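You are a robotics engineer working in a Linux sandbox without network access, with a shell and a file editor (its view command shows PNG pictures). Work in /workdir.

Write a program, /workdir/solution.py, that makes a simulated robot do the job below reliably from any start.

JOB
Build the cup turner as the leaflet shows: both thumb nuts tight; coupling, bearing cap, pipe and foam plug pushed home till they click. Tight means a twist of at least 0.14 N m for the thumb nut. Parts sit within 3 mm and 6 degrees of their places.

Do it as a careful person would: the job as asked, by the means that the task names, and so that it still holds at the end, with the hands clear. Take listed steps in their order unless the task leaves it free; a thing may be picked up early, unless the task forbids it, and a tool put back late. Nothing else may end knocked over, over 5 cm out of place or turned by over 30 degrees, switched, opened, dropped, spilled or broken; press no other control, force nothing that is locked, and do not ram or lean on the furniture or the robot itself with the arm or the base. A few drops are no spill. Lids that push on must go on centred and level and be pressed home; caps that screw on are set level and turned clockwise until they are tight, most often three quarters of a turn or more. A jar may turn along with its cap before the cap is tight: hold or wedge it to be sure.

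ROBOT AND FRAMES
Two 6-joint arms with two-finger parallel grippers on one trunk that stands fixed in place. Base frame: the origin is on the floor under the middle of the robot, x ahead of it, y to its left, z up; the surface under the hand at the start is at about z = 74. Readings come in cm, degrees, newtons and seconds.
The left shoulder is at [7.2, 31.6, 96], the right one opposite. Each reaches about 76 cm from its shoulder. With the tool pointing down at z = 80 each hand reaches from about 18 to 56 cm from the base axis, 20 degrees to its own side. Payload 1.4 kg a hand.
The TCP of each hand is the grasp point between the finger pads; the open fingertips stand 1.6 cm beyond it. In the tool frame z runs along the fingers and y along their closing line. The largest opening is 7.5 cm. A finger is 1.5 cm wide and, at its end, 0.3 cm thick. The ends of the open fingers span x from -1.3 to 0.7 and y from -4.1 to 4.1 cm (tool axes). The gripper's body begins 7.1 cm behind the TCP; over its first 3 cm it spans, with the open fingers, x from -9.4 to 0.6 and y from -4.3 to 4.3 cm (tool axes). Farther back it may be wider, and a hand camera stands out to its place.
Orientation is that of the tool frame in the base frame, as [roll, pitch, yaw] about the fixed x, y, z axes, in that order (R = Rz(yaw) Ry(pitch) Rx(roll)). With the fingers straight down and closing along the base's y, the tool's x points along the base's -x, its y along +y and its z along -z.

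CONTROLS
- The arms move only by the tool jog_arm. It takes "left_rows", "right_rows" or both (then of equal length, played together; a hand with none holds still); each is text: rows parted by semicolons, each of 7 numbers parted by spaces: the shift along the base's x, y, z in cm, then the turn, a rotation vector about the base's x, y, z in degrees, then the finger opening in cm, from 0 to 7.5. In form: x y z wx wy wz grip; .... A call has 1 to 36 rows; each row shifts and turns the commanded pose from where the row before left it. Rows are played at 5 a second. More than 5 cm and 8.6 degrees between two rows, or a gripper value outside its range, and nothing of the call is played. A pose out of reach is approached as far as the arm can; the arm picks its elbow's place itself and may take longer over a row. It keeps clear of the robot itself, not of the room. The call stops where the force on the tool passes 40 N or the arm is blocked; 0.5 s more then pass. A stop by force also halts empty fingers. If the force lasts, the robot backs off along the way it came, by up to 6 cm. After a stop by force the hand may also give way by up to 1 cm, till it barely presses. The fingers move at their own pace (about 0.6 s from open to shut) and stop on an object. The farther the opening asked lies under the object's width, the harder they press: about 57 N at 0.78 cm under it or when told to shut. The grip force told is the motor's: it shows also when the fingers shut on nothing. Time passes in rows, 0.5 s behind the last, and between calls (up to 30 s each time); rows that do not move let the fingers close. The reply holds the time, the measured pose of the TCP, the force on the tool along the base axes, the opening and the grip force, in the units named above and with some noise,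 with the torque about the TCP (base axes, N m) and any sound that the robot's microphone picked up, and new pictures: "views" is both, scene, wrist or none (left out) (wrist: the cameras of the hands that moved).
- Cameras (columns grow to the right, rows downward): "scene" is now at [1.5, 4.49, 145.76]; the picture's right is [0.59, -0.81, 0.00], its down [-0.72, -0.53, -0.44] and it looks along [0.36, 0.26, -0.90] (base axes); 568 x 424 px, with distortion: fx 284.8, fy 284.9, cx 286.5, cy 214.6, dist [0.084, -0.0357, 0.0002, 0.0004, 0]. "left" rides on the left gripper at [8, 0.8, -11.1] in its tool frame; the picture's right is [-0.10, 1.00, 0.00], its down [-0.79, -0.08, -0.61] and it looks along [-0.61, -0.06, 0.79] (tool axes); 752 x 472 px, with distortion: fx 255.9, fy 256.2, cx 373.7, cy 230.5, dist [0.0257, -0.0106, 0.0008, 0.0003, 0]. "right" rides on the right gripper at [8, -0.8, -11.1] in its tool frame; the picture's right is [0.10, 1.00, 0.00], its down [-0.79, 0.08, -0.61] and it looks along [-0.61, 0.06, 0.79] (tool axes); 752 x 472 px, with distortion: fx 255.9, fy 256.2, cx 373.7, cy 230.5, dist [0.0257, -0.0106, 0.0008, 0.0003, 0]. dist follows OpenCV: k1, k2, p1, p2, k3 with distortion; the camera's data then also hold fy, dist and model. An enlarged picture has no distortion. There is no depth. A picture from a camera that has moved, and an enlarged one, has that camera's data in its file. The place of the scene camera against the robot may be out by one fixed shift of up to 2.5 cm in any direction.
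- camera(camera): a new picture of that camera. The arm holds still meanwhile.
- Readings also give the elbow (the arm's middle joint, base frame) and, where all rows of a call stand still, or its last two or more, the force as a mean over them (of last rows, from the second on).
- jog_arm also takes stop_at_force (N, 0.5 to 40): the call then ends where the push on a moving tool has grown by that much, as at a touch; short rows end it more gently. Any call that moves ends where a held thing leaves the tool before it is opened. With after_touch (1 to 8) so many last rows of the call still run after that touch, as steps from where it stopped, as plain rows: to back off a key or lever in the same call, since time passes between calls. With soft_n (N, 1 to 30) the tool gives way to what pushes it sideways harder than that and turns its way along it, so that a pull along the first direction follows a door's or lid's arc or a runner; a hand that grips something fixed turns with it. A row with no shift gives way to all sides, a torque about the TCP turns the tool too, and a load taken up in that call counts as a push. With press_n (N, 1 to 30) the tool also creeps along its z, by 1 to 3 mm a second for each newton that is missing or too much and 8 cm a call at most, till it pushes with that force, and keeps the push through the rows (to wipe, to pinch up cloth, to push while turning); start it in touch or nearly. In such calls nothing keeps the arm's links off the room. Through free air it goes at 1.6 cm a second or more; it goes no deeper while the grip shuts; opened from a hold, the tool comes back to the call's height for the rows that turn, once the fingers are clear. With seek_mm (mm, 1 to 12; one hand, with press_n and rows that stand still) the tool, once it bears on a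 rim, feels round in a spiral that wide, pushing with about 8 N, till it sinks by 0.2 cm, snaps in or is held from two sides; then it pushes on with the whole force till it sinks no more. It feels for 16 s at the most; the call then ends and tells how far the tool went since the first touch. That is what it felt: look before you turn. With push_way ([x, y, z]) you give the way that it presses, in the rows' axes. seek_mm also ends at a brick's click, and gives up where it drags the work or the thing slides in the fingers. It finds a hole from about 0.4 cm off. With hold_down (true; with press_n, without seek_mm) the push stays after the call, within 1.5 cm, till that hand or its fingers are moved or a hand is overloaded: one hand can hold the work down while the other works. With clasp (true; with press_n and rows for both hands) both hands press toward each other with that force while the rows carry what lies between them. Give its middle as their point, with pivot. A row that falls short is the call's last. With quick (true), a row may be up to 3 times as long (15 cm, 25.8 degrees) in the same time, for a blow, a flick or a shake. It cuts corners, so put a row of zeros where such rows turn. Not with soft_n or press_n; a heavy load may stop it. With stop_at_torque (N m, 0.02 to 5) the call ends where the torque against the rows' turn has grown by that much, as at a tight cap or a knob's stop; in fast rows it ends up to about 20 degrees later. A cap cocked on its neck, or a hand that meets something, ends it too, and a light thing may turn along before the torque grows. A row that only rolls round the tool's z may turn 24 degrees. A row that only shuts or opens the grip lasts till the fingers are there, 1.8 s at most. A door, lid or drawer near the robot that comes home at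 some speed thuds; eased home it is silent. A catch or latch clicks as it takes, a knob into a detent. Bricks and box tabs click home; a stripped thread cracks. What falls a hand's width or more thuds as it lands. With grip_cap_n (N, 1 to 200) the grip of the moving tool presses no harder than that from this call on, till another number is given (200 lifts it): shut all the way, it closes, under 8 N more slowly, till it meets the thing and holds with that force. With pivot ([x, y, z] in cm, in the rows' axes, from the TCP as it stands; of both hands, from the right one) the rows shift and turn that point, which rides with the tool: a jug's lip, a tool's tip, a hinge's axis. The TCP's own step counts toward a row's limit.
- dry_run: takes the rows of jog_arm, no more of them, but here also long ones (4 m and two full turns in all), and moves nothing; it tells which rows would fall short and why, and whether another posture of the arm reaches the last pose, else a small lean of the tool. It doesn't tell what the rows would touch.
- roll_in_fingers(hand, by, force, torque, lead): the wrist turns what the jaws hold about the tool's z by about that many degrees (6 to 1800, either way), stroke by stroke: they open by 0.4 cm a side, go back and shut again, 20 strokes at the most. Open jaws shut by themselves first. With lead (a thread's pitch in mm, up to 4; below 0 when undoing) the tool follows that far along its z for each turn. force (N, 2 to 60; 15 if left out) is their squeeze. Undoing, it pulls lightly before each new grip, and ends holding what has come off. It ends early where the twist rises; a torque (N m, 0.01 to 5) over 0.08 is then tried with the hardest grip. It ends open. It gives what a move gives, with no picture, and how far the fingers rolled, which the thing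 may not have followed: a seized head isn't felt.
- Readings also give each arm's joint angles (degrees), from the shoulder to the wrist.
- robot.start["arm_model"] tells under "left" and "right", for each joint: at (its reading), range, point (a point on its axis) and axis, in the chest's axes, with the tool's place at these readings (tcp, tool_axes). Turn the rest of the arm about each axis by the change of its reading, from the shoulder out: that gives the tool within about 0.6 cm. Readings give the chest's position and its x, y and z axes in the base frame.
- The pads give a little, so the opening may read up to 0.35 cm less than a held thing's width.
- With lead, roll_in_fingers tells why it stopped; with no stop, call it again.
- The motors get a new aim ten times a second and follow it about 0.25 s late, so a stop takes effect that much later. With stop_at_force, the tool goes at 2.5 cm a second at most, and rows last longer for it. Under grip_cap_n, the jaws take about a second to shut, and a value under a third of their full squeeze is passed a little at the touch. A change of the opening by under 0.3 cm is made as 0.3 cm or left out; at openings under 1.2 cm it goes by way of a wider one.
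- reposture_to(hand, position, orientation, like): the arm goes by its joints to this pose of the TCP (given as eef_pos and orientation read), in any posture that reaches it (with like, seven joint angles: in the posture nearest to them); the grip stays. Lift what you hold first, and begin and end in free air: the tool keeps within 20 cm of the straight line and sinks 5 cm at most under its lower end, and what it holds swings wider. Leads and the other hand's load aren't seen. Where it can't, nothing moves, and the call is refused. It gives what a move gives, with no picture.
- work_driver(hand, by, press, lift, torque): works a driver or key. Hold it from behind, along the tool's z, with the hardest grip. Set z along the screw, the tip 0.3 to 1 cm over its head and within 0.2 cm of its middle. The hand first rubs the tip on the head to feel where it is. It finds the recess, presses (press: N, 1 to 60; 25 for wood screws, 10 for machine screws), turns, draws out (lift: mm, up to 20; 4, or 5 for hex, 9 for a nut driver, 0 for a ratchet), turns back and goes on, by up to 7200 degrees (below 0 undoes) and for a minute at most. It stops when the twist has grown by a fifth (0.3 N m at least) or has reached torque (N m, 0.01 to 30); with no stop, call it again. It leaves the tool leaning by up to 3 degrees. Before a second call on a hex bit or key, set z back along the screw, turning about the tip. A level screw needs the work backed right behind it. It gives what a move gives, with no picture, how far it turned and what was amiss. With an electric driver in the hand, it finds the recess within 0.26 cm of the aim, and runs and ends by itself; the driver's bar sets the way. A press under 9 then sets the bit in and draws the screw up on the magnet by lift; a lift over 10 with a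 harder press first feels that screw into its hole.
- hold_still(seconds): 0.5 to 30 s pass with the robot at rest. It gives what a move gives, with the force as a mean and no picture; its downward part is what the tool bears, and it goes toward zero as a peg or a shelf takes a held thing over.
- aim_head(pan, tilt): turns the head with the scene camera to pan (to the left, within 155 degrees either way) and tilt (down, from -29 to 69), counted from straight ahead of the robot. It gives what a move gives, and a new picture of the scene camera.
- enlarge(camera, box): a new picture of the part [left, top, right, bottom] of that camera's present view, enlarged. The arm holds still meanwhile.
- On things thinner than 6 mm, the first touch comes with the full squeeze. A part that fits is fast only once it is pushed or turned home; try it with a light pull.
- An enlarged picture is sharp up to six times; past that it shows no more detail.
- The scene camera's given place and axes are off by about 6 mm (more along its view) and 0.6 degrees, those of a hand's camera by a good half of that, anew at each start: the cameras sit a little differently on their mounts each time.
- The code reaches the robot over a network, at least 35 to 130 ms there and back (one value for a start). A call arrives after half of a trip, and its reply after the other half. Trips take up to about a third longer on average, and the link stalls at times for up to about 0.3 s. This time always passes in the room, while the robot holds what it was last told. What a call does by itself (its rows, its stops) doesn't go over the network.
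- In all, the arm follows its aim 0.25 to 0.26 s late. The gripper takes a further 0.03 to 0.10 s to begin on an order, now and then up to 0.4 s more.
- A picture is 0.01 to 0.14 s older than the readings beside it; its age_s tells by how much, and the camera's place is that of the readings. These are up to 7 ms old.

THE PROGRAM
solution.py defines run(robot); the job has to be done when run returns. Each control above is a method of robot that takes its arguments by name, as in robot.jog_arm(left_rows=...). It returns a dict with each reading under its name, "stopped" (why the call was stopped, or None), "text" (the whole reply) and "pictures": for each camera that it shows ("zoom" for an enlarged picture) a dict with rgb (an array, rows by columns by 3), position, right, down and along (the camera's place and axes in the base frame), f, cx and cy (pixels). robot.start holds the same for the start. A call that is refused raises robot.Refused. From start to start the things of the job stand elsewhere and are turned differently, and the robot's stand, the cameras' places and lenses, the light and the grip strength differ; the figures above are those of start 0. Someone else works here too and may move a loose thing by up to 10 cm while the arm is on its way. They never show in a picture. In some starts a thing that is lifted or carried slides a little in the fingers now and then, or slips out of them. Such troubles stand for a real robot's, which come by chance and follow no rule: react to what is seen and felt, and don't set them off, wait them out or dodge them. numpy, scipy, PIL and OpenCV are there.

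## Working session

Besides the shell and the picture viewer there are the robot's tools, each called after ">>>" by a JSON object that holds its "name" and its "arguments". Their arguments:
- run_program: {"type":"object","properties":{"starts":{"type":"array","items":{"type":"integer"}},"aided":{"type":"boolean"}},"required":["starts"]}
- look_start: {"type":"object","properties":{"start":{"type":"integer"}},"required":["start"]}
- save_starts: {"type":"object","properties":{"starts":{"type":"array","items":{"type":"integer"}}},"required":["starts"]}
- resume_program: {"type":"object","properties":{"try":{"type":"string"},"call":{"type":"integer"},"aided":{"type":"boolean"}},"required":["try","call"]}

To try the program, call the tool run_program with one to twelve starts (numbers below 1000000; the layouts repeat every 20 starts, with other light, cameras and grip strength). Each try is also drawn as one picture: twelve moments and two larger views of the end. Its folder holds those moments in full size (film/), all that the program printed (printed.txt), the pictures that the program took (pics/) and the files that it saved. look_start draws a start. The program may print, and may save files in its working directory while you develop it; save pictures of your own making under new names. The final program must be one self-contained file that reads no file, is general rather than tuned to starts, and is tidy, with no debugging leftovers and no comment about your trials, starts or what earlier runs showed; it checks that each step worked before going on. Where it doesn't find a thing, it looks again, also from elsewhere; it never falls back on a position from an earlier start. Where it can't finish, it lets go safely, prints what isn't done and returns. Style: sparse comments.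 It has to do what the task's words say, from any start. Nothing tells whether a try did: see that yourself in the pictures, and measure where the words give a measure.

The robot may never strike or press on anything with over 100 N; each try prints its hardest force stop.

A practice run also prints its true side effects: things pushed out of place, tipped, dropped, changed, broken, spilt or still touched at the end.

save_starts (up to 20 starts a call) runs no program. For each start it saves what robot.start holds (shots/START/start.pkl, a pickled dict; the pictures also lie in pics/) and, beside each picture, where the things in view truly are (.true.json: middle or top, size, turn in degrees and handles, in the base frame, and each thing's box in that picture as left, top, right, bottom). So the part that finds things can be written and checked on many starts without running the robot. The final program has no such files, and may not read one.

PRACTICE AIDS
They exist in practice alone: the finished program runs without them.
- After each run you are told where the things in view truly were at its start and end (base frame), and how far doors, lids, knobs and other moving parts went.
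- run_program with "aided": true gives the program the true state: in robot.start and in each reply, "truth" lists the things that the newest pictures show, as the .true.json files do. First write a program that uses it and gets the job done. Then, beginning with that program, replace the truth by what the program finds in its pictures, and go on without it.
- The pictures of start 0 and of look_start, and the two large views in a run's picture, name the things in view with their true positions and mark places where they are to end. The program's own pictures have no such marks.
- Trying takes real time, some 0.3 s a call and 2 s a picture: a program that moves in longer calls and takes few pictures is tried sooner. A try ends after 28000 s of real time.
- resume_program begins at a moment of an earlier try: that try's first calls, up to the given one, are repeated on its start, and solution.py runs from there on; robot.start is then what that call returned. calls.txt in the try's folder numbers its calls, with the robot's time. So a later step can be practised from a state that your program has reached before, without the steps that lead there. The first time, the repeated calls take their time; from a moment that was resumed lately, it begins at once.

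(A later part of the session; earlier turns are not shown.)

```bash
cd /workdir; cat src/l_push.py
```

```text
# ---------------------------------------------------------------- push fits

# A hand at the pose T that pushes along way, at a point given in the tool's frame
Push = namedtuple('Push', 'arm T point way')


class Pusher(Screwer):
    def stance(self, arm, node, point, way, turns, opening):
        """The cost and pose of fingertips that push that way at a point; all is in the node's frame."""
        local = shifted(turns, point) @ pose((0, 0, -TIP))
        poses, ahead = node.T @ local, node.T[:3, :3] @ way
        q = arm.readings_for(poses)
        lead = arm.give(q, apply(node.T, point), 25 * ahead)
        ease = np.minimum(arm.ease(poses), arm.ease(poses @ BACK_OFF))
        ease = np.minimum(ease, np.nan_to_num(np.minimum(q + lead - LOW, HIGH - q - lead).min(1)))
        cost = np.where(ease > 3, np.abs(np.nan_to_num(lead)).max(1) / 2 + 25 / np.maximum(ease, 1), np.inf)
        room, hand = self.room(arm), arm.hand_balls(opening)
        for k in np.argsort(cost)[:np.isfinite(cost).sum()]:
            if all(self.clearance(arm, room, arm.readings_for(T), hand[hand[:, 2] < top]) > 0.5
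                   for T, top in ((poses[k], -1), (shifted(poses[k], -2.5 * ahead), 2), (poses[k] @ BACK_OFF, 2))):
                return cost[k], local[k]
        raise Trouble(f'the {arm.side} hand cannot reach the work')

    def touch(self, arm, node, point, way, turns, opening):
        """Sets the fingertips before a point of node, ready to push."""
        (cost, local), ahead = self.stance(arm, node, point, way, turns, opening), node.T[:3, :3] @ way
        say('touch', cost, (node.T @ local)[:3, 2], (node.T @ local)[:3, 0])
        self.travel(arm, shifted(node.T @ local, -2.5 * ahead), max(opening, 1))
        self.register(self.picture(arm.side))
        arm.order, arm.exit = opening, -3 * ahead
        self.shake(arm, arm.line(shifted(node.T @ local, -0.4 * ahead), 0.6), 3)
        return Push(arm, node.T @ local, TIP * Z, ahead)

    def hold_base(self, arm):
        turns = np.array([a @ b for a in about(1, np.arange(130, 231, 5)) for b in HALF_TURN])
        with contextlib.suppress(Trouble):
            return self.touch(arm, self.things['base'], (11, 0, 2.1), -Z, turns, WIDEST)
        return self.touch(arm, self.things['base'], (13.8, 0, 2.1), -Z, turns, WIDEST)

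    def on_axis(self, arm, thing, x):
        """Shut fingers before an end face."""
        turns = np.array([a @ b @ c for a in about(2, np.arange(-45, 46, 15) + 180 * (x > 0))
                          for b in about(1, np.arange(90, 151, 10)) for c in about(2, np.arange(0, 360, 45))])
        return self.touch(arm, thing, (x, 0, 0), -np.sign(x) * X, turns, 0)

    def bear(self, loads, rows):
        paths = {}
        for push, force in loads:
            q = push.arm.readings_for(push.T)
            if np.isnan(q).any():
                raise Trouble('a pose is out of reach')
            paths[push.arm] = q + push.arm.give(q, apply(push.T, push.point), force * push.way) + tremor(1, rows)
        return self.jog(paths)

    def clicked(self):
        return 'snap' in self.sounds or 'click' in self.sounds

    def press(self, push, stroke, most, brace=None):
        """Pushes ever harder, while the other hand keeps pace, till it clicks."""
        arm, way = push.arm, push.way

        def loads(force, lead):
            out = [(push._replace(T=shifted(push.T, (gone + lead) * way - trim)), force)]
            if brace:
                out.append((brace, (force > 0) * (min(6 + 1.3 * force, 31) if brace.way[2] < -0.7 else force - 1)))
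            return out

        force, trim, stopped = 3, np.zeros(3), None
        gone = gap(push.T, arm.T)[:3] @ way
        while force <= most and gone < stroke + 0.04 * force and not self.clicked():
            stopped = self.bear(loads(force, 0.12), 4)
            miss = apply(arm.T, push.point) - apply(push.T, push.point)
            force += 2 if miss @ way - gone < 0.3 else 0
            gone = miss @ way
            aside = miss - gone * way
            if norm(aside) > 1.5:
                break
            trim += 0.7 * unit(aside) * max(norm(aside) - 0.12, 0)
            say('press', force, gone, aside, arm.force, brace and (brace.arm.force, gap(brace.T, brace.arm.T)))
        for share in (0.65, 0.3, 0):
            trim *= 0.5
            stopped = stopped or self.bear(loads(share * force, 0), 2)

    def brace(self, arm, thing):
        """Sets the other hand so that the work stays put under this arm's push."""
        if SEATS[thing.name].way[2]:
            return None
        if arm is self.right:
            return self.on_axis(self.left, self.things['motor'], -1.3)
        return self.hold_base(self.right)

    def press_held(self, arm, thing, twin, opening):
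        seat, brace = SEATS[thing.name], self.brace(arm, thing)
        for attempt in range(3):
            if self.clicked():
                break
            if attempt:
                self.check_hold(arm)
                self.watch_tip(arm, thing, True)
            push = Push(arm, self.offered(thing, twin, seat.proud), thing.local[:3, 3], self.seat(thing)[1])
            self.press(push, seat.proud + 0.8, seat.force + 2 * attempt, brace)
        self.leave(self.other(arm))
        if not self.clicked():
            raise Trouble(f'the {thing.name} does not click')
        self.release(arm, thing, opening)

    def press_foam(self, foam):
        """Pushes the plug, which sits on the pipe, home with the fingertips."""
        seat = SEATS[foam.name]
        if not self.clicked():
            self.park(self.left)
            push = self.on_axis(self.right, foam, 2.8)
            self.press(push, 3.0, seat.force, self.brace(self.right, foam))
            for arm in self.arms[::-1]:
                self.leave(arm)
        if not self.clicked():
            raise Trouble('the foam plug does not click')
        self.put(foam, foam.parent, self.seat(foam)[0], spread(0.1, 1.5))
```

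```bash
cd /workdir; cat src/j_hand.py
```

```text
# ---------------------------------------------------------------- taking and placing

# gates: how far short of its seat a part's tip meets something. proud: how far short it stays under a light push.
# force: the most that a push fit is given.
Seat = namedtuple('Seat', 'host at way gates tip scatter proud force', defaults=[0, 0])
SEATS = {
    'motor upright': Seat('base', (-11.5, 0, 2.1), -Z, [1.5], (0, 0, -1.5), (0.1, 0.1, 0)),
    'pipe upright': Seat('base', (-0.5, 0, 2.1), -Z, [1.5], (0, 0, -1.5), (0.1, 0.1, 0)),
    'drip tray': Seat('base', (8.49, 0, 2.6), -Z, [0.4], (0, 0, -0.9), (0.12, 0.12, 0)),
    'motor': Seat('motor upright', (0.02, 0, 7.5), -Z, [3.4], (0, 0, 0), (0.12, 0.05, 0)),
    'clamp bar': Seat('motor upright', (0, 0, 10.5), -Z, [2.15], (0, 0, -0.6), (0.1, 0.1, 0)),
    'first nut': Seat('motor upright', (0, 3.7, 11.75), -Z, [0.96], (0, 0, -0.65), (0.1, 0.1, 0), 0.62),
    'second nut': Seat('motor upright', (0, -3.7, 11.75), -Z, [0.96], (0, 0, -0.65), (0.1, 0.1, 0), 0.62),
    'coupling': Seat('motor', (3.35, 0, 0), -X, [1.25], (-1.8, 0, 0), (0, 0.15, 0.15), 0.95, 25),
    'bush': Seat('pipe upright', (0, 0, 7.5), -Z, [2.35], (0, 0, 0), (0.1, 0.02, 0)),
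    'bearing cap': Seat('pipe upright', (0, 0, 9.7), -Z, [1.0], (0, 0, -0.7), (0.1, 0.1, 0), 0.7, 28),
    'pipe': Seat('coupling', (10, 0, 0), -X, [8.55, 1.8], (-10, 0, 0), (0, 0.2, 0.2), 1.5, 23),
    'foam plug': Seat('pipe', (8.8, 0, 0), -X, [3.4], (-2.2, 0, 0), (0, 0.2, 0.2), 1.0, 22),
}
MARGINS = 1.1, 0.5  # between an open finger and the part
Way = namedtuple('Way', 'cost arm pick meeting place opening', defaults=[None] * 5)


class Planner(Finder):
    def __init__(self, robot):
        super().__init__(robot)
        self.whim = 0
        for shape in {thing.shape for thing in self.things.values()}:
            own, kept = Solids(shape.blocks), []
            for grip in shape.grips:
                hand = self.left.hand_balls(grip.width + 0.8)
                hand[hand[:, 2] < -3, 3] += 0.1
                if own.clearance(moved(grip.T, hand)) > 0.15:
                    kept.append(grip)
            shape.grips = kept

    def seat(self, thing):
        """The pose that a part is to have, and the direction in which it goes there."""
        seat = SEATS[thing.name]
        host = self.things[seat.host].T
        if thing.name == 'pipe':
            host = pose(host[:3, 3], between(host[:3, 0], self.things['bush'].T[:3, 3] - host[:3, 3]) @ host[:3, :3])
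        return host @ pose(seat.at), host[:3, :3] @ seat.way

    def way_out(self, thing):
        """The shift that frees a part from where it is."""
        return -self.seat(thing)[1] * (SEATS[thing.name].gates[0] + 2) if thing.fitted else 4 * Z

    def picks(self, arm, thing, shift=(0, 0, 0)):
        """The grips with which an arm holds a part, or can pick it up where it is or that far off."""
        if isinstance(thing.parent, Arm):
            return [Grip(inv(thing.local), arm.width)] * (thing is arm.held)
        twins, room = thing.shape.twins, self.room(arm, (thing, self.other(arm)))
        station = Station(arm, thing.shape.grips, shifted(thing.T, shift) @ twins, self.way_out(thing), room, MARGINS)
        return [grip._replace(T=twins[t] @ grip.T, cost=grip.cost + self.whim * self.belief.random.random())
                for t, grip in station.offers()]

    @contextlib.contextmanager
    def foreseen(self, thing):
        """Pictures the parts that come before this one as fitted."""
        parts = [self.things[name] for name in itertools.takewhile(thing.name.__ne__, SEATS)]
        saved = [(part.parent, part.local, part.known) for part in parts]
        for part in parts:
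            part.parent, part.local, part.known = self.things[SEATS[part.name].host], pose(SEATS[part.name].at), True
        try:
            yield
        finally:
            for part, state in zip(parts, saved):
                part.parent, part.local, part.known = state

    def handy(self, thing, shift=(0, 0, 0)):
        """Whether a part, where it is or that far off, can be picked up when its turn comes."""
        with self.foreseen(thing):
            return any(len(self.picks(arm, thing, shift)) > 1 for arm in self.arms)

    def target(self, arm, thing, grips):
        (T, way), seat, room = self.seat(thing), SEATS[thing.name], self.room(arm, (thing, self.other(arm)))
        push = 16 * way if seat.force else None
        return Station(arm, grips, T @ thing.shape.twins, -way * (seat.gates[0] + 2), room, (0.45,), push)

    def free_spots(self, thing):
        """Points on the table or a board with room for the thing."""
        size, found = thing.shape.mesh.radius + 1.5, []
        places = [b for board in self.boards() if board.kit for name, at in board.kit[0].items()
                  for b in carried(self.things[name].shape.blocks, board.T @ board.kit[1] @ pose(at))]
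        for support in [self.table] + self.boards():
            spots = np.insert(PLAN[::8, ::8].reshape(-1, 2), 2, self.top_of(support) + 0.5, 1)
            free = Solids(self.clutter((thing, support)) + places).distances(spots).min(0) > size + 1
            if support is self.table:
                free &= spots[:, 0] > self.front() + size + 2
            else:
                free &= (np.abs(apply(inv(support.T), spots)) < support.shape.mesh.corners.max(0) - size)[:, :2].all(1)
            found += list(spots[free & (spots[:, 0] > 24)] - 0.5 * Z)
        return found

    def shelf(self, thing, fitters):
        """An outlet of places where a part may be put down, each with the cost of going on from there."""
        def remoteness(spot):
            return sum(max(norm((spot - a.shoulder)[:2]) - 44, 0) for a in self.arms) + abs(spot[0] - 36) / 4

        def outlet(arm, _, grips):
            station = Station(arm, grips, (places[:, None] @ shape.twins).reshape(-1, 4, 4), 4 * Z, rooms[arm], (0.45,))
            station.rough += np.repeat(onward, len(shape.twins))
            return station

        shape, spots = thing.shape, []
        for spot in sorted(self.free_spots(thing), key=remoteness):
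            if len(spots) < 6 and all(norm(spot - other) > 5 for other in spots):
                spots.append(spot)
        yaws = about(2, np.arange(0, 180 if len(shape.twins) == 2 else 1, 30))
        places = np.reshape([shifted(yaw @ shape.stands[0], spot) for spot in spots for yaw in yaws], (-1, 4, 4))
        rooms = {arm: self.room(arm, (thing, self.other(arm))) for arm in self.arms}
        onward = np.full(len(places), 25.0)
        with self.foreseen(thing):
            for arm in fitters:
                target = self.target(arm, thing, shape.grips)
                wanted = [grip for _, grip in target.offers()]
                stations = [Station(arm, wanted, T @ shape.twins, 4 * Z, target.room, MARGINS) for T in places]
                onward = np.minimum(onward, [station.cheapest()[2].cost for station in stations])
        return outlet

    def way(self, thing, picks, outlet, arms):
        """The cheapest way to bring a part to an outlet with one of the arms, straight or from hand to hand."""
        ways = []
        for arm in arms:
            station = outlet(arm, thing, picks[arm])
            g, t, grip = station.cheapest()
            if g is not None:
                ways.append(Way(grip.cost, arm, picks[arm][g], None, station.places[t], grip.opening))
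        if all(way.cost > 18 for way in ways):
            rooms = {arm: self.room(arm, (thing, self.other(arm))) for arm in self.arms}
            for taker, giver in zip(arms, map(self.other, arms)):
                takes = [grip for _, grip in outlet(taker, thing, thing.shape.grips).offers()] if picks[giver] else []
                found = meeting(thing.shape, giver, picks[giver], taker, takes, rooms, self.table.T[2, 3])
                if found.T is not None:
                    ways.append(Way(found.cost + 3, giver, found.given, found))
        say('ways', thing.name, outlet.__name__, [len(p) for p in picks.values()], [(w.cost, w.arm.side, bool(w.meeting)) for w in ways])
        return min(ways, key=lambda way: way.cost, default=None)

    def sweep(self, thing, way, length):
        """The arm, its first pose and its opening for pushing a part that far along the table, if there is room."""
        own, floor = Solids(carried(thing.shape.blocks, thing.T)), self.top_of(thing.parent) + 0.35
        fork = min(0.5 * np.ptp(thing.corners() @ np.cross(Z, way)), 4)
        rooms = {arm: self.room(arm, (thing, self.other(arm))) for arm in self.arms}
        shifts = np.array([k * (length + 0.7) * way + h * Z for k in np.linspace(0, 1, 5) for h in (0, 4)])
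        for opening, side, lean, flip, arm in itertools.product((fork, 0), (0, -12, 12), (0, -15, 15, -30, 30, -45, 45),
                                                                HALF_TURN, self.arms):
            R = rot(heading(way) * Z) @ rot(side * X) @ rot((180 + lean) * Y)
            hand, T = arm.hand_balls(opening), pose(thing.middle(), R) @ flip @ pose(-TIP * Z)
            T[2, 3] += floor - moved(T, hand[hand[:, 2] > 0])[:, 2].min()
            while own.clearance(moved(T, hand)) < 0.6:
                T = shifted(T, -0.2 * way)
            poses = shifted(np.tile(T, (len(shifts), 1, 1)), shifts)
            if arm.ease(poses).min() > 4 and all(self.clearance(arm, rooms[arm], q, hand) > 0.25
                                                 for q in arm.readings_for(poses)):
                return arm, T, opening

    def sweeps(self, thing):
        """Pushes that keep a part on what it lies on; first those that are sure to bring it within grip."""
        support, axis = thing.parent, thing.T[:3, 2]
        clutter, body = Solids(self.clutter((thing, support))), moved(thing.T, thing.shape.balls)
        ways = about(2, heading(support.T[:3, 0]) + 15 * self.belief.random.permutation(24))[:, :3, 0]
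        least, rolls = min(clutter.clearance(body) - 0.15, 0.3), 'nut' in thing.name and abs(axis[2]) < 0.3
        for (sure, length), way in itertools.product(((1, 4), (1, 7), (1, 10), (0, 3)), ways):
            goal = thing.middle() + length * way
            if (self.under(thing, goal, 1.5 * (support is not self.table)) == [support]
                    and goal[0] > min(self.front() + 2, thing.middle()[0]) and (not rolls or abs(way @ axis) > 0.8)
                    and all(clutter.clearance(moved(pose(k * way), body)) > least for k in range(1, length + 1))
                    and (not sure or self.handy(thing, length * way))):
                found = self.sweep(thing, way, length)
                if found:
                    yield *found, length * way


class Handler(Planner):
    def leave(self, arm):
        """Backs out of a tight place."""
        shift, arm.exit = arm.exit, None
        if shift is not None:
            self.slide(arm, shifted(arm.T, shift), 0.8)

    def take(self, arm, thing, grip):
        """Closes the fingers on a thing."""
        self.travel(arm, thing.T @ grip.T @ BACK_OFF, grip.opening)
        self.expect(thing, self.picture(arm.side))
        arm.exit = -4.5 * arm.T[:3, 2]
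        self.slide(arm, thing.T @ grip.T @ pose((0, 0, -1.5)))
        point = (thing.T @ grip.T)[:3, 3]
        self.expect(thing, self.picture(arm.side, np.clip(thing.corners(), point - 6, point + 6), 2.0), 0.1)
        self.slide(arm, thing.T @ grip.T @ pose((0, 0, -0.3)), 0.5)
        if thing.name == 'base':
            self.settle(arm, thing.T @ grip.T @ pose((0, 0, -0.6)), 0.13)
            self.feed(arm, thing.T @ grip.T, -3 * Z)
        else:
            self.settle(arm, thing.T @ grip.T, 0.13)
        soft = thing.name == 'foam plug'
        self.fingers(arm, (grip.width - 1.2) * soft, grip_cap_n=200)
        if soft:
            self.jog({arm: [arm.aim] * 5})
        say('gripped', thing.name, grip.width, arm.opening, gap(thing.T @ grip.T, arm.T))
        if not grip.width - 0.7 - soft < arm.opening < grip.width + 0.3:
            thing.doubtful = True
            raise Trouble(f'the fingers missed the {thing.name}')
        self.attach(thing, arm, (1, 0, 1, 0, 1, 0), (0.04, 0.04, 0.04, 0.7, 0.7, 0.7))
        pads = thing.local @ grip.T
        thing.local = pose(pads[:3, 3] * (1, 0, 1), between(pads[:3, 1], Y) @ pads[:3, :3]) @ inv(grip.T)
        arm.held, arm.width, arm.hold, arm.exit, thing.fitted = thing, grip.width, arm.opening, None, False
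        if soft:
            squash = np.diag([1, arm.opening / grip.width, 1])
            thing.item = Item(thing.shape.mesh, thing, pose(R=grip.T[:3, :3] @ squash @ grip.T[:3, :3].T))

    def let_go(self, arm, opening):
        self.shake(arm, arm.q[None], 3)
        self.fingers(arm, opening, grip_cap_n=200)
        thing, arm.held, arm.exit = arm.held, None, -4.5 * arm.T[:3, 2]
        thing.item = Item(thing.shape.mesh, thing)

    def check_hold(self, arm, *others):
        """Looks how the part sits in the fingers, and tells whether it has stayed as it was."""
        thing, before = arm.held, arm.held.local
        if arm.opening < arm.hold - 0.6:
            raise Trouble(f'the {thing.name} has slipped out')
        pic = self.picture(arm.side)
        self.refit(thing, pic)
        for other in others:
            self.expect(other, pic, 0.05)
        slip = gap(before, thing.local)
        say('hold', slip, arm.opening - arm.hold)
        return norm(slip[:3]) < 0.5 and norm(slip[3:]) < 8

    def feed(self, arm, T, force):
        path = arm.line(T, max(0.2, norm(gap(arm.T, T)[:3]) / 16))
        lead = arm.give(path[-1], arm.T[:3, 3], force)
        self.shake(arm, path + np.linspace(0, 1, len(path))[:, None] * lead, 4)

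    def pick_up(self, arm, thing, grip):
        self.park(self.other(arm))
        shift = self.way_out(thing)
        lay = thing.parent, thing.T
        self.take(arm, thing, grip)
        start = arm.T
        self.shake(arm, arm.line(shifted(start, 1.2 * unit(shift)), 0.6), 3)
        say('lifted', arm.force, gap(start, arm.T))
        if arm.force @ unit(shift) < -5.5 and not self.whim % 2:
            self.slide(arm, start, 0.6)
            self.let_go(arm, grip.opening)
            self.deposit(thing, *lay, spread(0.2, 2), arm)
            raise Trouble(f'the {thing.name} does not come free')
        self.slide(arm, shifted(start, shift), 0.7)

    def hand_over(self, giver, thing, found):
        taker = self.other(giver)
        self.park(taker)
        self.travel(giver, found.T @ found.given.T)
        if self.check_hold(giver):
            self.take(taker, thing, found.taken)
            giver.held, giver.exit = None, -4.5 * giver.T[:3, 2]
            self.fingers(giver, giver.width + 0.8)
            self.leave(giver)
            self.park(giver)

    def put_down(self, arm, thing, T, opening):
        support = self.under(thing, T[:3, 3], 0)[0]
        local = inv(support.T) @ T

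        def above(height):
            return shifted(support.T @ local, height * Z) @ inv(thing.local)

        self.travel(arm, above(4))
        self.check_hold(arm)
        arm.exit = 4 * Z
        self.slide(arm, above(0.8), 0.7)
        self.feed(arm, above(-0.25), -2 * Z)
        self.let_go(arm, opening)
        self.deposit(thing, support, support.T @ local, (0.3, 0.3, 0.04, 0.5, 0.5, 3), arm)
        self.leave(arm)
        self.expect(thing, self.picture(arm.side))

    def nudge(self, thing):
        """Pushes a part that no grip gets at to a place where one does."""
        found = not isinstance(thing.parent, Arm) and not thing.fitted and next(self.sweeps(thing), None)
        if not found:
            raise Trouble(f'no grip is found for the {thing.name}')
        arm, T, opening, shift = found
        say('nudge', thing.name, arm.side, shift, T[:3, 2], opening)
        local = inv(thing.T) @ T
        self.park(self.other(arm))
        self.travel(arm, shifted(T, 4 * Z), opening)
        self.expect(thing, self.picture(arm.side))
        arm.exit = 4 * Z
        self.slide(arm, shifted(thing.T @ local, 0.8 * Z), 0.7)
        self.settle(arm, thing.T @ local, 0.15)
        self.slide(arm, shifted(thing.T @ local, shift + 0.7 * unit(shift)), 0.5)
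        self.slide(arm, shifted(arm.T, -unit(shift)), 0.5)
        self.deposit(thing, thing.parent, shifted(thing.T, shift), (0.8, 0.8, 0.1, 1, 1, 10), arm)
        thing.doubtful = True
        self.leave(arm)

    def locate(self, thing):
        if not self.confirm(thing):
            self.search([thing], thing.middle() if thing.parent else None)
        if not thing.known:
            raise Trouble(f'the {thing.name} is not found')

    def advance(self, thing, picks, fitters, way=None):
        """Takes the next step of a way; without one, the part is laid down or pushed for a new grip."""
        way = way or any(picks.values()) and self.way(thing, picks, self.shelf(thing, fitters), self.arms)
        if not way:
            self.nudge(thing)
        elif way.arm.held is not thing:
            self.pick_up(way.arm, thing, way.pick)
        elif way.meeting:
            self.hand_over(way.arm, thing, way.meeting)
        else:
            self.put_down(way.arm, thing, way.place, way.opening)

    def make_way(self, thing):
        """Moves a loose part aside if the work would shut it in."""
        for _ in range(8):
            if not isinstance(thing.parent, Arm) and thing.known and self.handy(thing):
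                return
            if thing.known and not thing.doubtful:
                self.advance(thing, {arm: self.picks(arm, thing) for arm in self.arms}, self.arms)
            self.locate(thing)

    def fetch(self, thing, fitters):
        """Brings a part to just before its seat; tells the arm that holds it, and its place and opening there."""
        for _ in range(10):
            self.locate(thing)
            picks = {arm: self.picks(arm, thing) for arm in self.arms}
            way = self.way(thing, picks, self.target, fitters)
            if way and way.arm.held is thing and not way.meeting:
                twin = inv(self.seat(thing)[0]) @ way.place
                self.park(self.other(way.arm))
                self.travel(way.arm, self.offered(thing, twin, SEATS[thing.name].gates[0] + 2))
                if self.check_hold(way.arm, self.things['base']):
                    return way.arm, twin, way.opening
            else:
                self.advance(thing, picks, fitters, way)
        raise Trouble(f'no grip is found for the {thing.name}')

    def short(self, thing):
        """How far the part's tip is from its seat along the way in."""
        (T, way), tip = self.seat(thing), SEATS[thing.name].tip
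        return (apply(T, tip) - apply(thing.T, tip)) @ way

    def offered(self, thing, twin, short, aside=(0, 0, 0)):
        """The tool's pose with the held part that far short of its seat."""
        T, way = self.seat(thing)
        return shifted(T @ pose(aside) @ twin, -way * short) @ inv(thing.local)

    def witness(self, arm, tip):
        """Has the other hand look at a point from across this hand's line of sight."""
        other, sight = self.other(arm), unit(tip - arm.camera.T[:3, 3])
        if other.exit is None and not (self.in_view(other.side, tip, 2) and norm(tip - other.camera.T[:3, 3]) < 36):
            with contextlib.suppress(Trouble):
                self.look_at(arm.held, 22, 60, np.cross(sight, Z), [sight], tip)
                self.register(self.picture(other.side))

    def watch_tip(self, arm, thing, all_eyes):
        tip = apply(thing.T, SEATS[thing.name].tip)
        own = self.in_view(arm.side, tip, 1)
        self.close_look(arm.side, tip, 3 if own else 30)
        if all_eyes or thing.name == 'bearing cap':
            self.witness(arm, tip)
        if all_eyes or not own:
            for camera in (self.other(arm).side, 'scene'):
                if self.in_view(camera, tip, 2):
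                    self.close_look(camera, tip, 5)

    def insert(self, arm, thing, twin):
        """Feeds the held part into its seat with a light push, trying a little to the side where it catches."""
        seat, way = SEATS[thing.name], self.seat(thing)[1]
        bite = 0.6 if seat.way[2] else 1.6

        def advance(short, aside, force):
            self.feed(arm, self.offered(thing, twin, short, aside), force * way)
            say('fed', self.short(thing), arm.force, inv(self.seat(thing)[0])[:3, :3] @ (thing.T - self.seat(thing)[0])[:3, 3])
            return self.short(thing)

        for gate, end in zip(seat.gates, [g + 0.6 for g in seat.gates[1:]] + [seat.proud]):
            final = end == seat.proud
            arm.exit = -way * (seat.gates[0] + 2 - gate)
            for attempt in range(18):
                a = attempt * 2.4
                aside = np.array([np.cos(a), np.sin(a), np.cos(a)]) * seat.scatter * np.sqrt(attempt / 3)
                if attempt % 6 == 0:
                    self.slide(arm, self.offered(thing, twin, gate + 0.5), 0.6)
                    if attempt:
                        self.check_hold(arm)
                    self.watch_tip(arm, thing, attempt > 0)
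                    self.settle(arm, self.offered(thing, twin, gate + 0.3, aside), 0.08, apply(thing.T, seat.tip))
                else:
                    self.shake(arm, arm.line(self.offered(thing, twin, gate + 0.3, aside), 0.4), 5)
                say('try', attempt, aside, self.short(thing))
                if gate - end > 1.5 * bite:
                    if advance(gate - bite, aside, 0.5) > gate - 0.65 * bite:
                        continue
                    aside = 0 * aside
                if advance(end - 0.15, aside, 3 if final else 0.5) < end + (min((gate - end) / 3, 0.2) if final else 0.9):
                    break
            else:
                raise Trouble(f'the {thing.name} does not go in')
        arm.exit = -way * (seat.gates[0] + 2 - seat.proud)

    def release(self, arm, thing, opening, short=0.0):
        """Lets go of a part that is in its seat, or that far short of it, and looks whether it stays there."""
        self.let_go(arm, opening)
        T, way = self.seat(thing)
        self.put(thing, self.things[SEATS[thing.name].host], shifted(T, -short * way), spread(0.1, 1.5))
        thing.fitted = True
        self.leave(arm)
        self.expect(thing, self.picture(arm.side))
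        miss = gap(shifted(self.seat(thing)[0], -short * way), thing.T)
        say(thing.name, 'sits', miss)
        if norm(miss[:3]) > 0.35 + short / 2 or thing.shape.apart(T, thing.T) > 9:
            raise Trouble(f'the {thing.name} does not sit right')
```

```bash
cd /workdir; cat src/h_move.py src/m_job.py
```

```text
# ---------------------------------------------------------------- moving

def tremor(moving, still):
    """A fading tremor that frees the joints of their friction."""
    sizes = np.r_[np.full(moving - 1, 1.8), np.linspace(2, 0.8, still), 0]
    return np.outer(sizes * (-1) ** np.arange(len(sizes)), FRICTION * (1, 1, -1, 1, -1, 1))


class Mover(Scene):
    def other(self, arm):
        return self.right if arm is self.left else self.left

    def jog(self, plans, **options):
        """Plays the joint aims of one or both arms; tells why it stopped, if it did."""
        rows = {arm: [] for arm in plans}
        for aims in zip(*plans.values()):
            count = max(arm.strides(arm.aim, aim, 3 if 'quick' in options else 1) for arm, aim in zip(plans, aims))
            for arm, aim in zip(plans, aims):
                rows[arm] += arm.rows(arm.aim, aim, count)
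                arm.aim = aim
        for k in range(0, max(map(len, rows.values())), 36):
            texts = {arm.side + '_rows': ';'.join(rows[arm][k:k + 36]) for arm in plans}
            stopped = self.call('jog_arm', views='none', **texts, **options)['stopped']
            if stopped:
                for arm in plans:
                    arm.aim = arm.q
                return stopped

    def follow(self, arm, path):
        """Moves through free air."""
        if np.isnan(path).any():
            raise Trouble('a pose is out of reach')
        if self.jog({arm: arm.aims(path)}):
            raise Trouble(f'the {arm.side} arm was stopped')
        arm.aim = arm.q + np.clip(arm.aim - arm.q, -1.3 * FRICTION, 1.3 * FRICTION)

    def slide(self, arm, T, pace=1.0):
        self.follow(arm, arm.line(T, pace))

    def shake(self, arm, path, rows=9, **options):
        if np.isnan(path).any():
            raise Trouble('a pose is out of reach')
        if self.jog({arm: np.concatenate([path, [path[-1]] * rows]) + tremor(len(path), rows)}, **options):
            raise Trouble(f'the {arm.side} arm was stopped')

    def settle(self, arm, T, within=0.1, tip=None):
        """Brings the tool, or its point tip, within that distance of its place in free air."""
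        for gain in (0.75, 0.5, 0.4, 0.3):
            miss = gap(arm.T, T)
            lever = 0 * Z if tip is None else tip - arm.T[:3, 3]
            if norm(miss[:3] + np.cross(miss[3:], lever) * RAD) < within and norm(miss[3:]) < 7 * within:
                return
            self.shake(arm, arm.readings_for(T[None]))
            arm.aim = arm.aim + gain * (arm.q - arm.aim)

    def fingers(self, arm, opening, **options):
        arm.order = float(np.clip(opening, 0, WIDEST))
        self.jog({arm: [arm.aim]}, **options)

    def clutter(self, without=()):
        """The things on the table, and the space around the work that has not been looked at."""
        (low, high), every = self.span(), (-150, 150)
        blocks = [block(every, (high, 150), (0, 150)), block((10, 150), (-150, low), (70, 82)),
                  block((72 if self.things['leaflet'].known else 50, 150), every, (70, 101))]
        for kit, frame in [(board.kit[0], board.T @ board.kit[1]) for board in self.boards() if board.kit]:
            blocks += carried([b for name in kit for b in RAILS.get(name, [])], frame)
        return blocks + [b for thing in self.known() if thing not in without for b in carried(thing.shape.blocks, thing.T)]

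    def room(self, arm, without=(), extra=()):
        """What an arm has to keep clear of."""
        blocks = self.clutter((arm.held, *without)) + carried([block((-30, 60), (-150, 150), (-10, 0))], self.table.T)
        if not all(self.things[name].known for name in HOLDERS):
            blocks.append(block((10, 150), (-150, 150), (70, 88)))
        if self.other(arm) not in without:
            blocks += self.other(arm).blocks()
        return Solids(blocks + list(extra))

    def clearance(self, arm, room, q, hand):
        true = arm.true(q)
        return min(room.clearance(moved(arm.forward(true), hand)), room.clearance(arm.link_balls(true)),
                   TRUNK.clearance(moved(arm.forward(q), hand)) + 0.7)

    def load(self, arm, opening):
        hand = arm.hand_balls(opening)
        return np.concatenate([hand, moved(arm.held.local, arm.held.shape.balls)]) if arm.held else hand

    def route(self, arm, goal, opening):
        """Joint readings that lead to the goal with room to spare."""
        room, hand, random = self.room(arm), self.load(arm, opening), self.belief.random
        ends = [(arm.forward(q)[:3, 3], self.clearance(arm, room, q, hand)) for q in (arm.q, goal)]

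        def steps(points, pace):
            legs = []
                n = max(norm((b - a)[:3]) / 4.2, norm((b - a)[3:]) / 7.5) / pace
                legs.append(np.linspace(a, b, int(n) + 2)[1:])
            return np.concatenate(legs)

        def free(points, spare):
            for q in random.permutation(steps(points, 0.5)):
                at = arm.forward(q)[:3, 3]
                need = min([spare] + [c - 0.25 + 0.15 * norm(at - p) for p, c in ends])
                if self.clearance(arm, room, q, hand) < need:
                    return False
            return True

        routes = [[arm.q, goal]]
        for k in range(260):
            lifts = np.array([[0, -1, -0.3, 0.6, 0, 0]]) * random.uniform(2, 14 + k / 8, (2, 1))
            vias = np.array([arm.q, goal]) + lifts + random.normal(size=(2, 6)) * k / 14
            vias = np.clip(vias, np.maximum(LOW + 2, (-180, -90, 26, -90, 0, -180)), HIGH - 2)
            routes.append([arm.q, *[vias, vias[:1], vias[1:], [vias.mean(0)]][k % 4], goal])
        routes.sort(key=lambda points: len(steps(points, 0.5)))
        for spare in (2.2, 1.0):
            for points in routes:
                if free(points, spare):
                    return steps(points, 0.75 if arm.held else 1.0)
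        raise Trouble(f'the {arm.side} arm finds no way')

    def travel(self, arm, T, opening=None):
        goal = arm.readings_for(T) if T.shape == (4, 4) else T
        if np.isnan(goal).any():
            raise Trouble('a pose is out of reach')
        opening = arm.opening if opening is None else opening
        path = self.route(arm, goal, max(opening, arm.opening))
        if not arm.held:
            arm.order = opening
        self.follow(arm, np.concatenate([path, [goal]]))

    def park(self, arm):
        goal = np.array([-88.0, -25, 112, 70, 90, 0])
        if np.abs(arm.q - goal).max() > 4 and not arm.held:
            self.travel(arm, goal)


# ---------------------------------------------------------------- the job

# The base is lifted by the rib between its middle slot and its recess.
RIB = [Grip(pose((1.52, 0, 1.74 + 0.3 * abs(np.sin(lean * RAD))), rot(lean * X) @ rot(90 * Z) @ rot(180 * Y)) @ flip
            @ pose(-TIP * Z), 2.76, abs(lean) / 6, 3.7) for lean in (0, -12, 12, -24, 24) for flip in HALF_TURN]
FOOT = balls([(x, y, 1) for x in np.linspace(-15, 15, 21) for y in np.linspace(-6, 6, 9)], 0)
WEIGHT = 4  # of the base, in N


def awkward(T):
    """How badly poses of the base suit the arms: it is best across the robot, with the motor's end on the left."""
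    yaw = wrap(np.arctan2(T[..., 1, 0], T[..., 0, 0]) / RAD + 90)
    x, y = T[..., 0, 3], T[..., 1, 3]
    stretch = np.maximum(np.hypot(x - 6, y + 19) - 55.5, 0)
    return np.abs(yaw) / 8 + ((x - 36) / 6) ** 2 + ((y - 16) / 14) ** 2 + stretch ** 2


def flights(start, end, clutter):
    """Ways to carry the base over the clutter from one level pose to another, the lowest first."""
    step = gap(start, end)
    for height, yaw in itertools.product((1.5, 3, 5, 8), (step[5], step[5] - 360 * np.sign(step[5]))):
        shares = np.linspace(0, 1, int(abs(yaw) / 4.5 + norm(step[:3])) + 2)
        level = [nudged(start, np.r_[k * step[:3] + height * Z, 0, 0, k * yaw]) for k in shares]
        if all(clutter.clearance(moved(shifted(T, -1.5 * Z), FOOT)) > 0.7 for T in level):
            rises = np.arange(0.3, height, 0.3)
            yield np.array([shifted(start, h * Z) for h in rises] + level + [shifted(end, h * Z) for h in rises[::-1]])


class Builder(Pusher):
    def __init__(self, robot):
        super().__init__(robot)
        self.base, self.done = self.things['base'], []

    def strays(self):
        return [part for part in self.known() if part.name in SEATS and part.name not in HOLDERS]

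    def flight(self, arm, grip, T):
        """The poses by which an arm with that grip can carry the base to T, if it can."""
        room, hand = self.room(arm, (self.base, self.other(arm))), arm.hand_balls(grip.opening)
        for poses in flights(self.flat(self.base.T), T, Solids(self.clutter((self.base,)))):
            q = arm.readings_for(poses @ grip.T)
            if (arm.ease(poses @ grip.T).min() > 5 - 2 * bool(arm.held) and np.abs(np.diff(q, axis=0)).max() < 20
                    and all(self.clearance(arm, room, p, hand) > 0.8 - 0.3 * bool(arm.held) for p in q[::3])):
                return poses

    def flat(self, T):
        return pose((*T[:2, 3], self.table.T[2, 3]), rot(heading(T[:3, 0]) * Z))

    def base_move(self):
        """A better place for the base, with the arm and grip that can bring it there."""
        (low, high), now, clutter = self.span(), self.flat(self.base.T), Solids(self.clutter((self.base,)))
        limit = awkward(now) - 1 if clutter.clearance(moved(now, FOOT)) > 0.1 else np.inf
        if limit < 1.5:
            return None
        spots = [(x, y, now[2, 3]) for x in np.arange(self.front() + 7, 50, 1.5) for y in np.arange(low + 38, high - 38, 0.7)]
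        places = shifted(np.repeat(about(2, np.r_[-120:-60:5, -60:240:15])[:, None], len(spots), 1), spots).reshape(-1, 4, 4)
        places = np.array([now] + [T for T in places[awkward(places) < limit] if moved(T, FOOT)[:, 0].min() > self.front() - 2])
        gaps = np.array([clutter.clearance(moved(T, FOOT), 2.5) for T in places])
        costs = awkward(places) + np.where(gaps > 1, 2.5 - gaps, np.inf)
        for part in self.strays():
            costs += 3 * np.exp(-(norm((places @ pose((-11.5, 0, 0)) - part.T)[:, :3, 3], axis=1) / 10) ** 2)
        options = []
        for arm, grip in itertools.product(self.arms, RIB):
            ease = np.minimum(arm.ease(places @ grip.T), arm.ease(places @ grip.T @ BACK_OFF))
            extra = grip.cost + self.whim * self.belief.random.random()
            options += [(cost + extra, arm, grip, T) for cost, T, e in list(zip(costs, places, ease))[1:]
                        if cost < np.inf and min(e, ease[0]) > 5]
        options.sort(key=lambda option: option[0])
        return next((option[1:] for option in options if self.flight(*option[1:]) is not None), None)

    def drop_base(self, arm):
        """Lowers the base onto the table and lets go of it."""
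        with contextlib.suppress(Trouble):
            self.feed(arm, shifted(self.flat(self.base.T), -0.1 * Z) @ inv(self.base.local), 0 * Z)
        self.let_go(arm, RIB[0].opening)
        self.deposit(self.base, self.table, self.flat(self.base.T), (0.5, 0.5, 0.03, 0.2, 0.2, 3), arm)
        self.leave(arm)

    def place_base(self):
        """Turns and shifts the base, if need be, till both hands can work on it."""
        base = self.base
        for _ in range(5):
            self.locate(base)
            move = self.base_move()
            say('base', base.T[:2, 3], heading(base.T[:3, 0]), awkward(base.T), move and (move[0].side, move[1].cost, move[2][:2, 3], heading(move[2][:3, 0])))
            if not move:
                return
            arm, grip, T = move
            self.park(self.other(arm))
            self.take(arm, base, grip)
            poses = self.flight(arm, grip, T)
            if poses is not None:
                tools, borne = poses @ inv(base.local), np.clip(2 * (poses[:, 2, 3:] - T[2, 3]), 0, 1)
                q = arm.readings_for(tools)
                self.follow(arm, q + borne * arm.give(q, tools[:, :3, 3], WEIGHT * Z))
            self.drop_base(arm)
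            self.expect(base, self.picture(arm.side))

    def fit(self, thing):
        """Does one step of the leaflet, going on from wherever the part is."""
        seat, arm = SEATS[thing.name], None
        self.locate(self.things['base'])
        self.sounds = ''
        if not (thing.fitted and ('nut' in thing.name or thing.name == 'foam plug')):
            arm, twin, opening = self.fetch(thing, [self.right] if thing.name == 'pipe' else self.arms)
            self.insert(arm, thing, twin)
            if 'nut' in thing.name:
                arm = self.start_nut(arm, thing, opening)
            elif seat.force and thing.name != 'foam plug':
                self.press_held(arm, thing, twin, opening)
            else:
                self.release(arm, thing, opening, seat.proud * (not self.clicked()))
        if 'nut' in thing.name:
            self.screw(arm, thing)
        elif thing.name == 'foam plug':
            self.press_foam(thing)

    def recover(self):
        """Frees the hands after a mishap."""
        self.call('hold_still', seconds=1)
        for arm in self.arms:
            thing = arm.held
            if thing and arm.opening < arm.hold - 0.6:
                self.put(thing, self.table, thing.T, spread(0, 0))
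                arm.held, thing.known, thing.item = None, False, Item(thing.shape.mesh, thing)
            if not arm.held and arm.order < arm.opening - 0.3:
                self.fingers(arm, arm.opening + 1, grip_cap_n=200)
        for arm in sorted(self.arms, key=lambda a: a.held is not None):
            with contextlib.suppress(Trouble):
                self.drop_base(arm) if arm.held is self.base else self.leave(arm)

    def attempt(self, step, *arguments):
        for self.whim in range(6):
            try:
                return step(*arguments)
            except Trouble as trouble:
                say('TROUBLE', trouble)
                reason = trouble
                self.recover()
        raise reason

    def prepare(self):
        self.attempt(self.survey)
        checkpoint(self, 'surveyed')
        self.attempt(self.place_base)
        for part in self.strays():
            if norm((part.T - self.base.T)[:2, 3]) < 26:
                self.attempt(self.make_way, part)

    def build(self):
        for name in list(SEATS)[len(self.done):]:
            checkpoint(self, name)
            self.attempt(self.fit, self.things[name])
            self.done.append(name)

    def lay_down(self, arm):
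        """Puts a held part on a free spot, or else lowers it where it is."""
        thing = arm.held
        station = self.shelf(thing, [])(arm, thing, self.picks(arm, thing))
        _, place, grip = station.cheapest()
        with contextlib.suppress(Trouble):
            if place is not None:
                self.put_down(arm, thing, station.places[place], grip.opening)
        if arm.held:
            room, rows, depth = self.room(arm), moved(arm.T, self.load(arm, arm.opening)), 0
            while depth < 30 and room.clearance(moved(pose(-depth * Z), rows)) > 0.4:
                depth += 0.3
            with contextlib.suppress(Trouble):
                self.slide(arm, shifted(arm.T, -depth * Z))
            self.let_go(arm, arm.width + 1)
            thing.known = False

    def retire(self):
        """Empties the hands and takes them away from the work."""
        for arm in self.arms:
            with contextlib.suppress(Trouble):
                if arm.held:
                    self.lay_down(arm)
                self.leave(arm)
        for arm in self.arms:
            with contextlib.suppress(Trouble):
                self.park(arm)


def run(robot):
    builder = Builder(robot)
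    try:
        builder.prepare()
        builder.build()
    except Trouble as trouble:
        print(f'Stopped, as {trouble}. Not done:', ', '.join(list(SEATS)[len(builder.done):]))
    finally:
        builder.retire()
```

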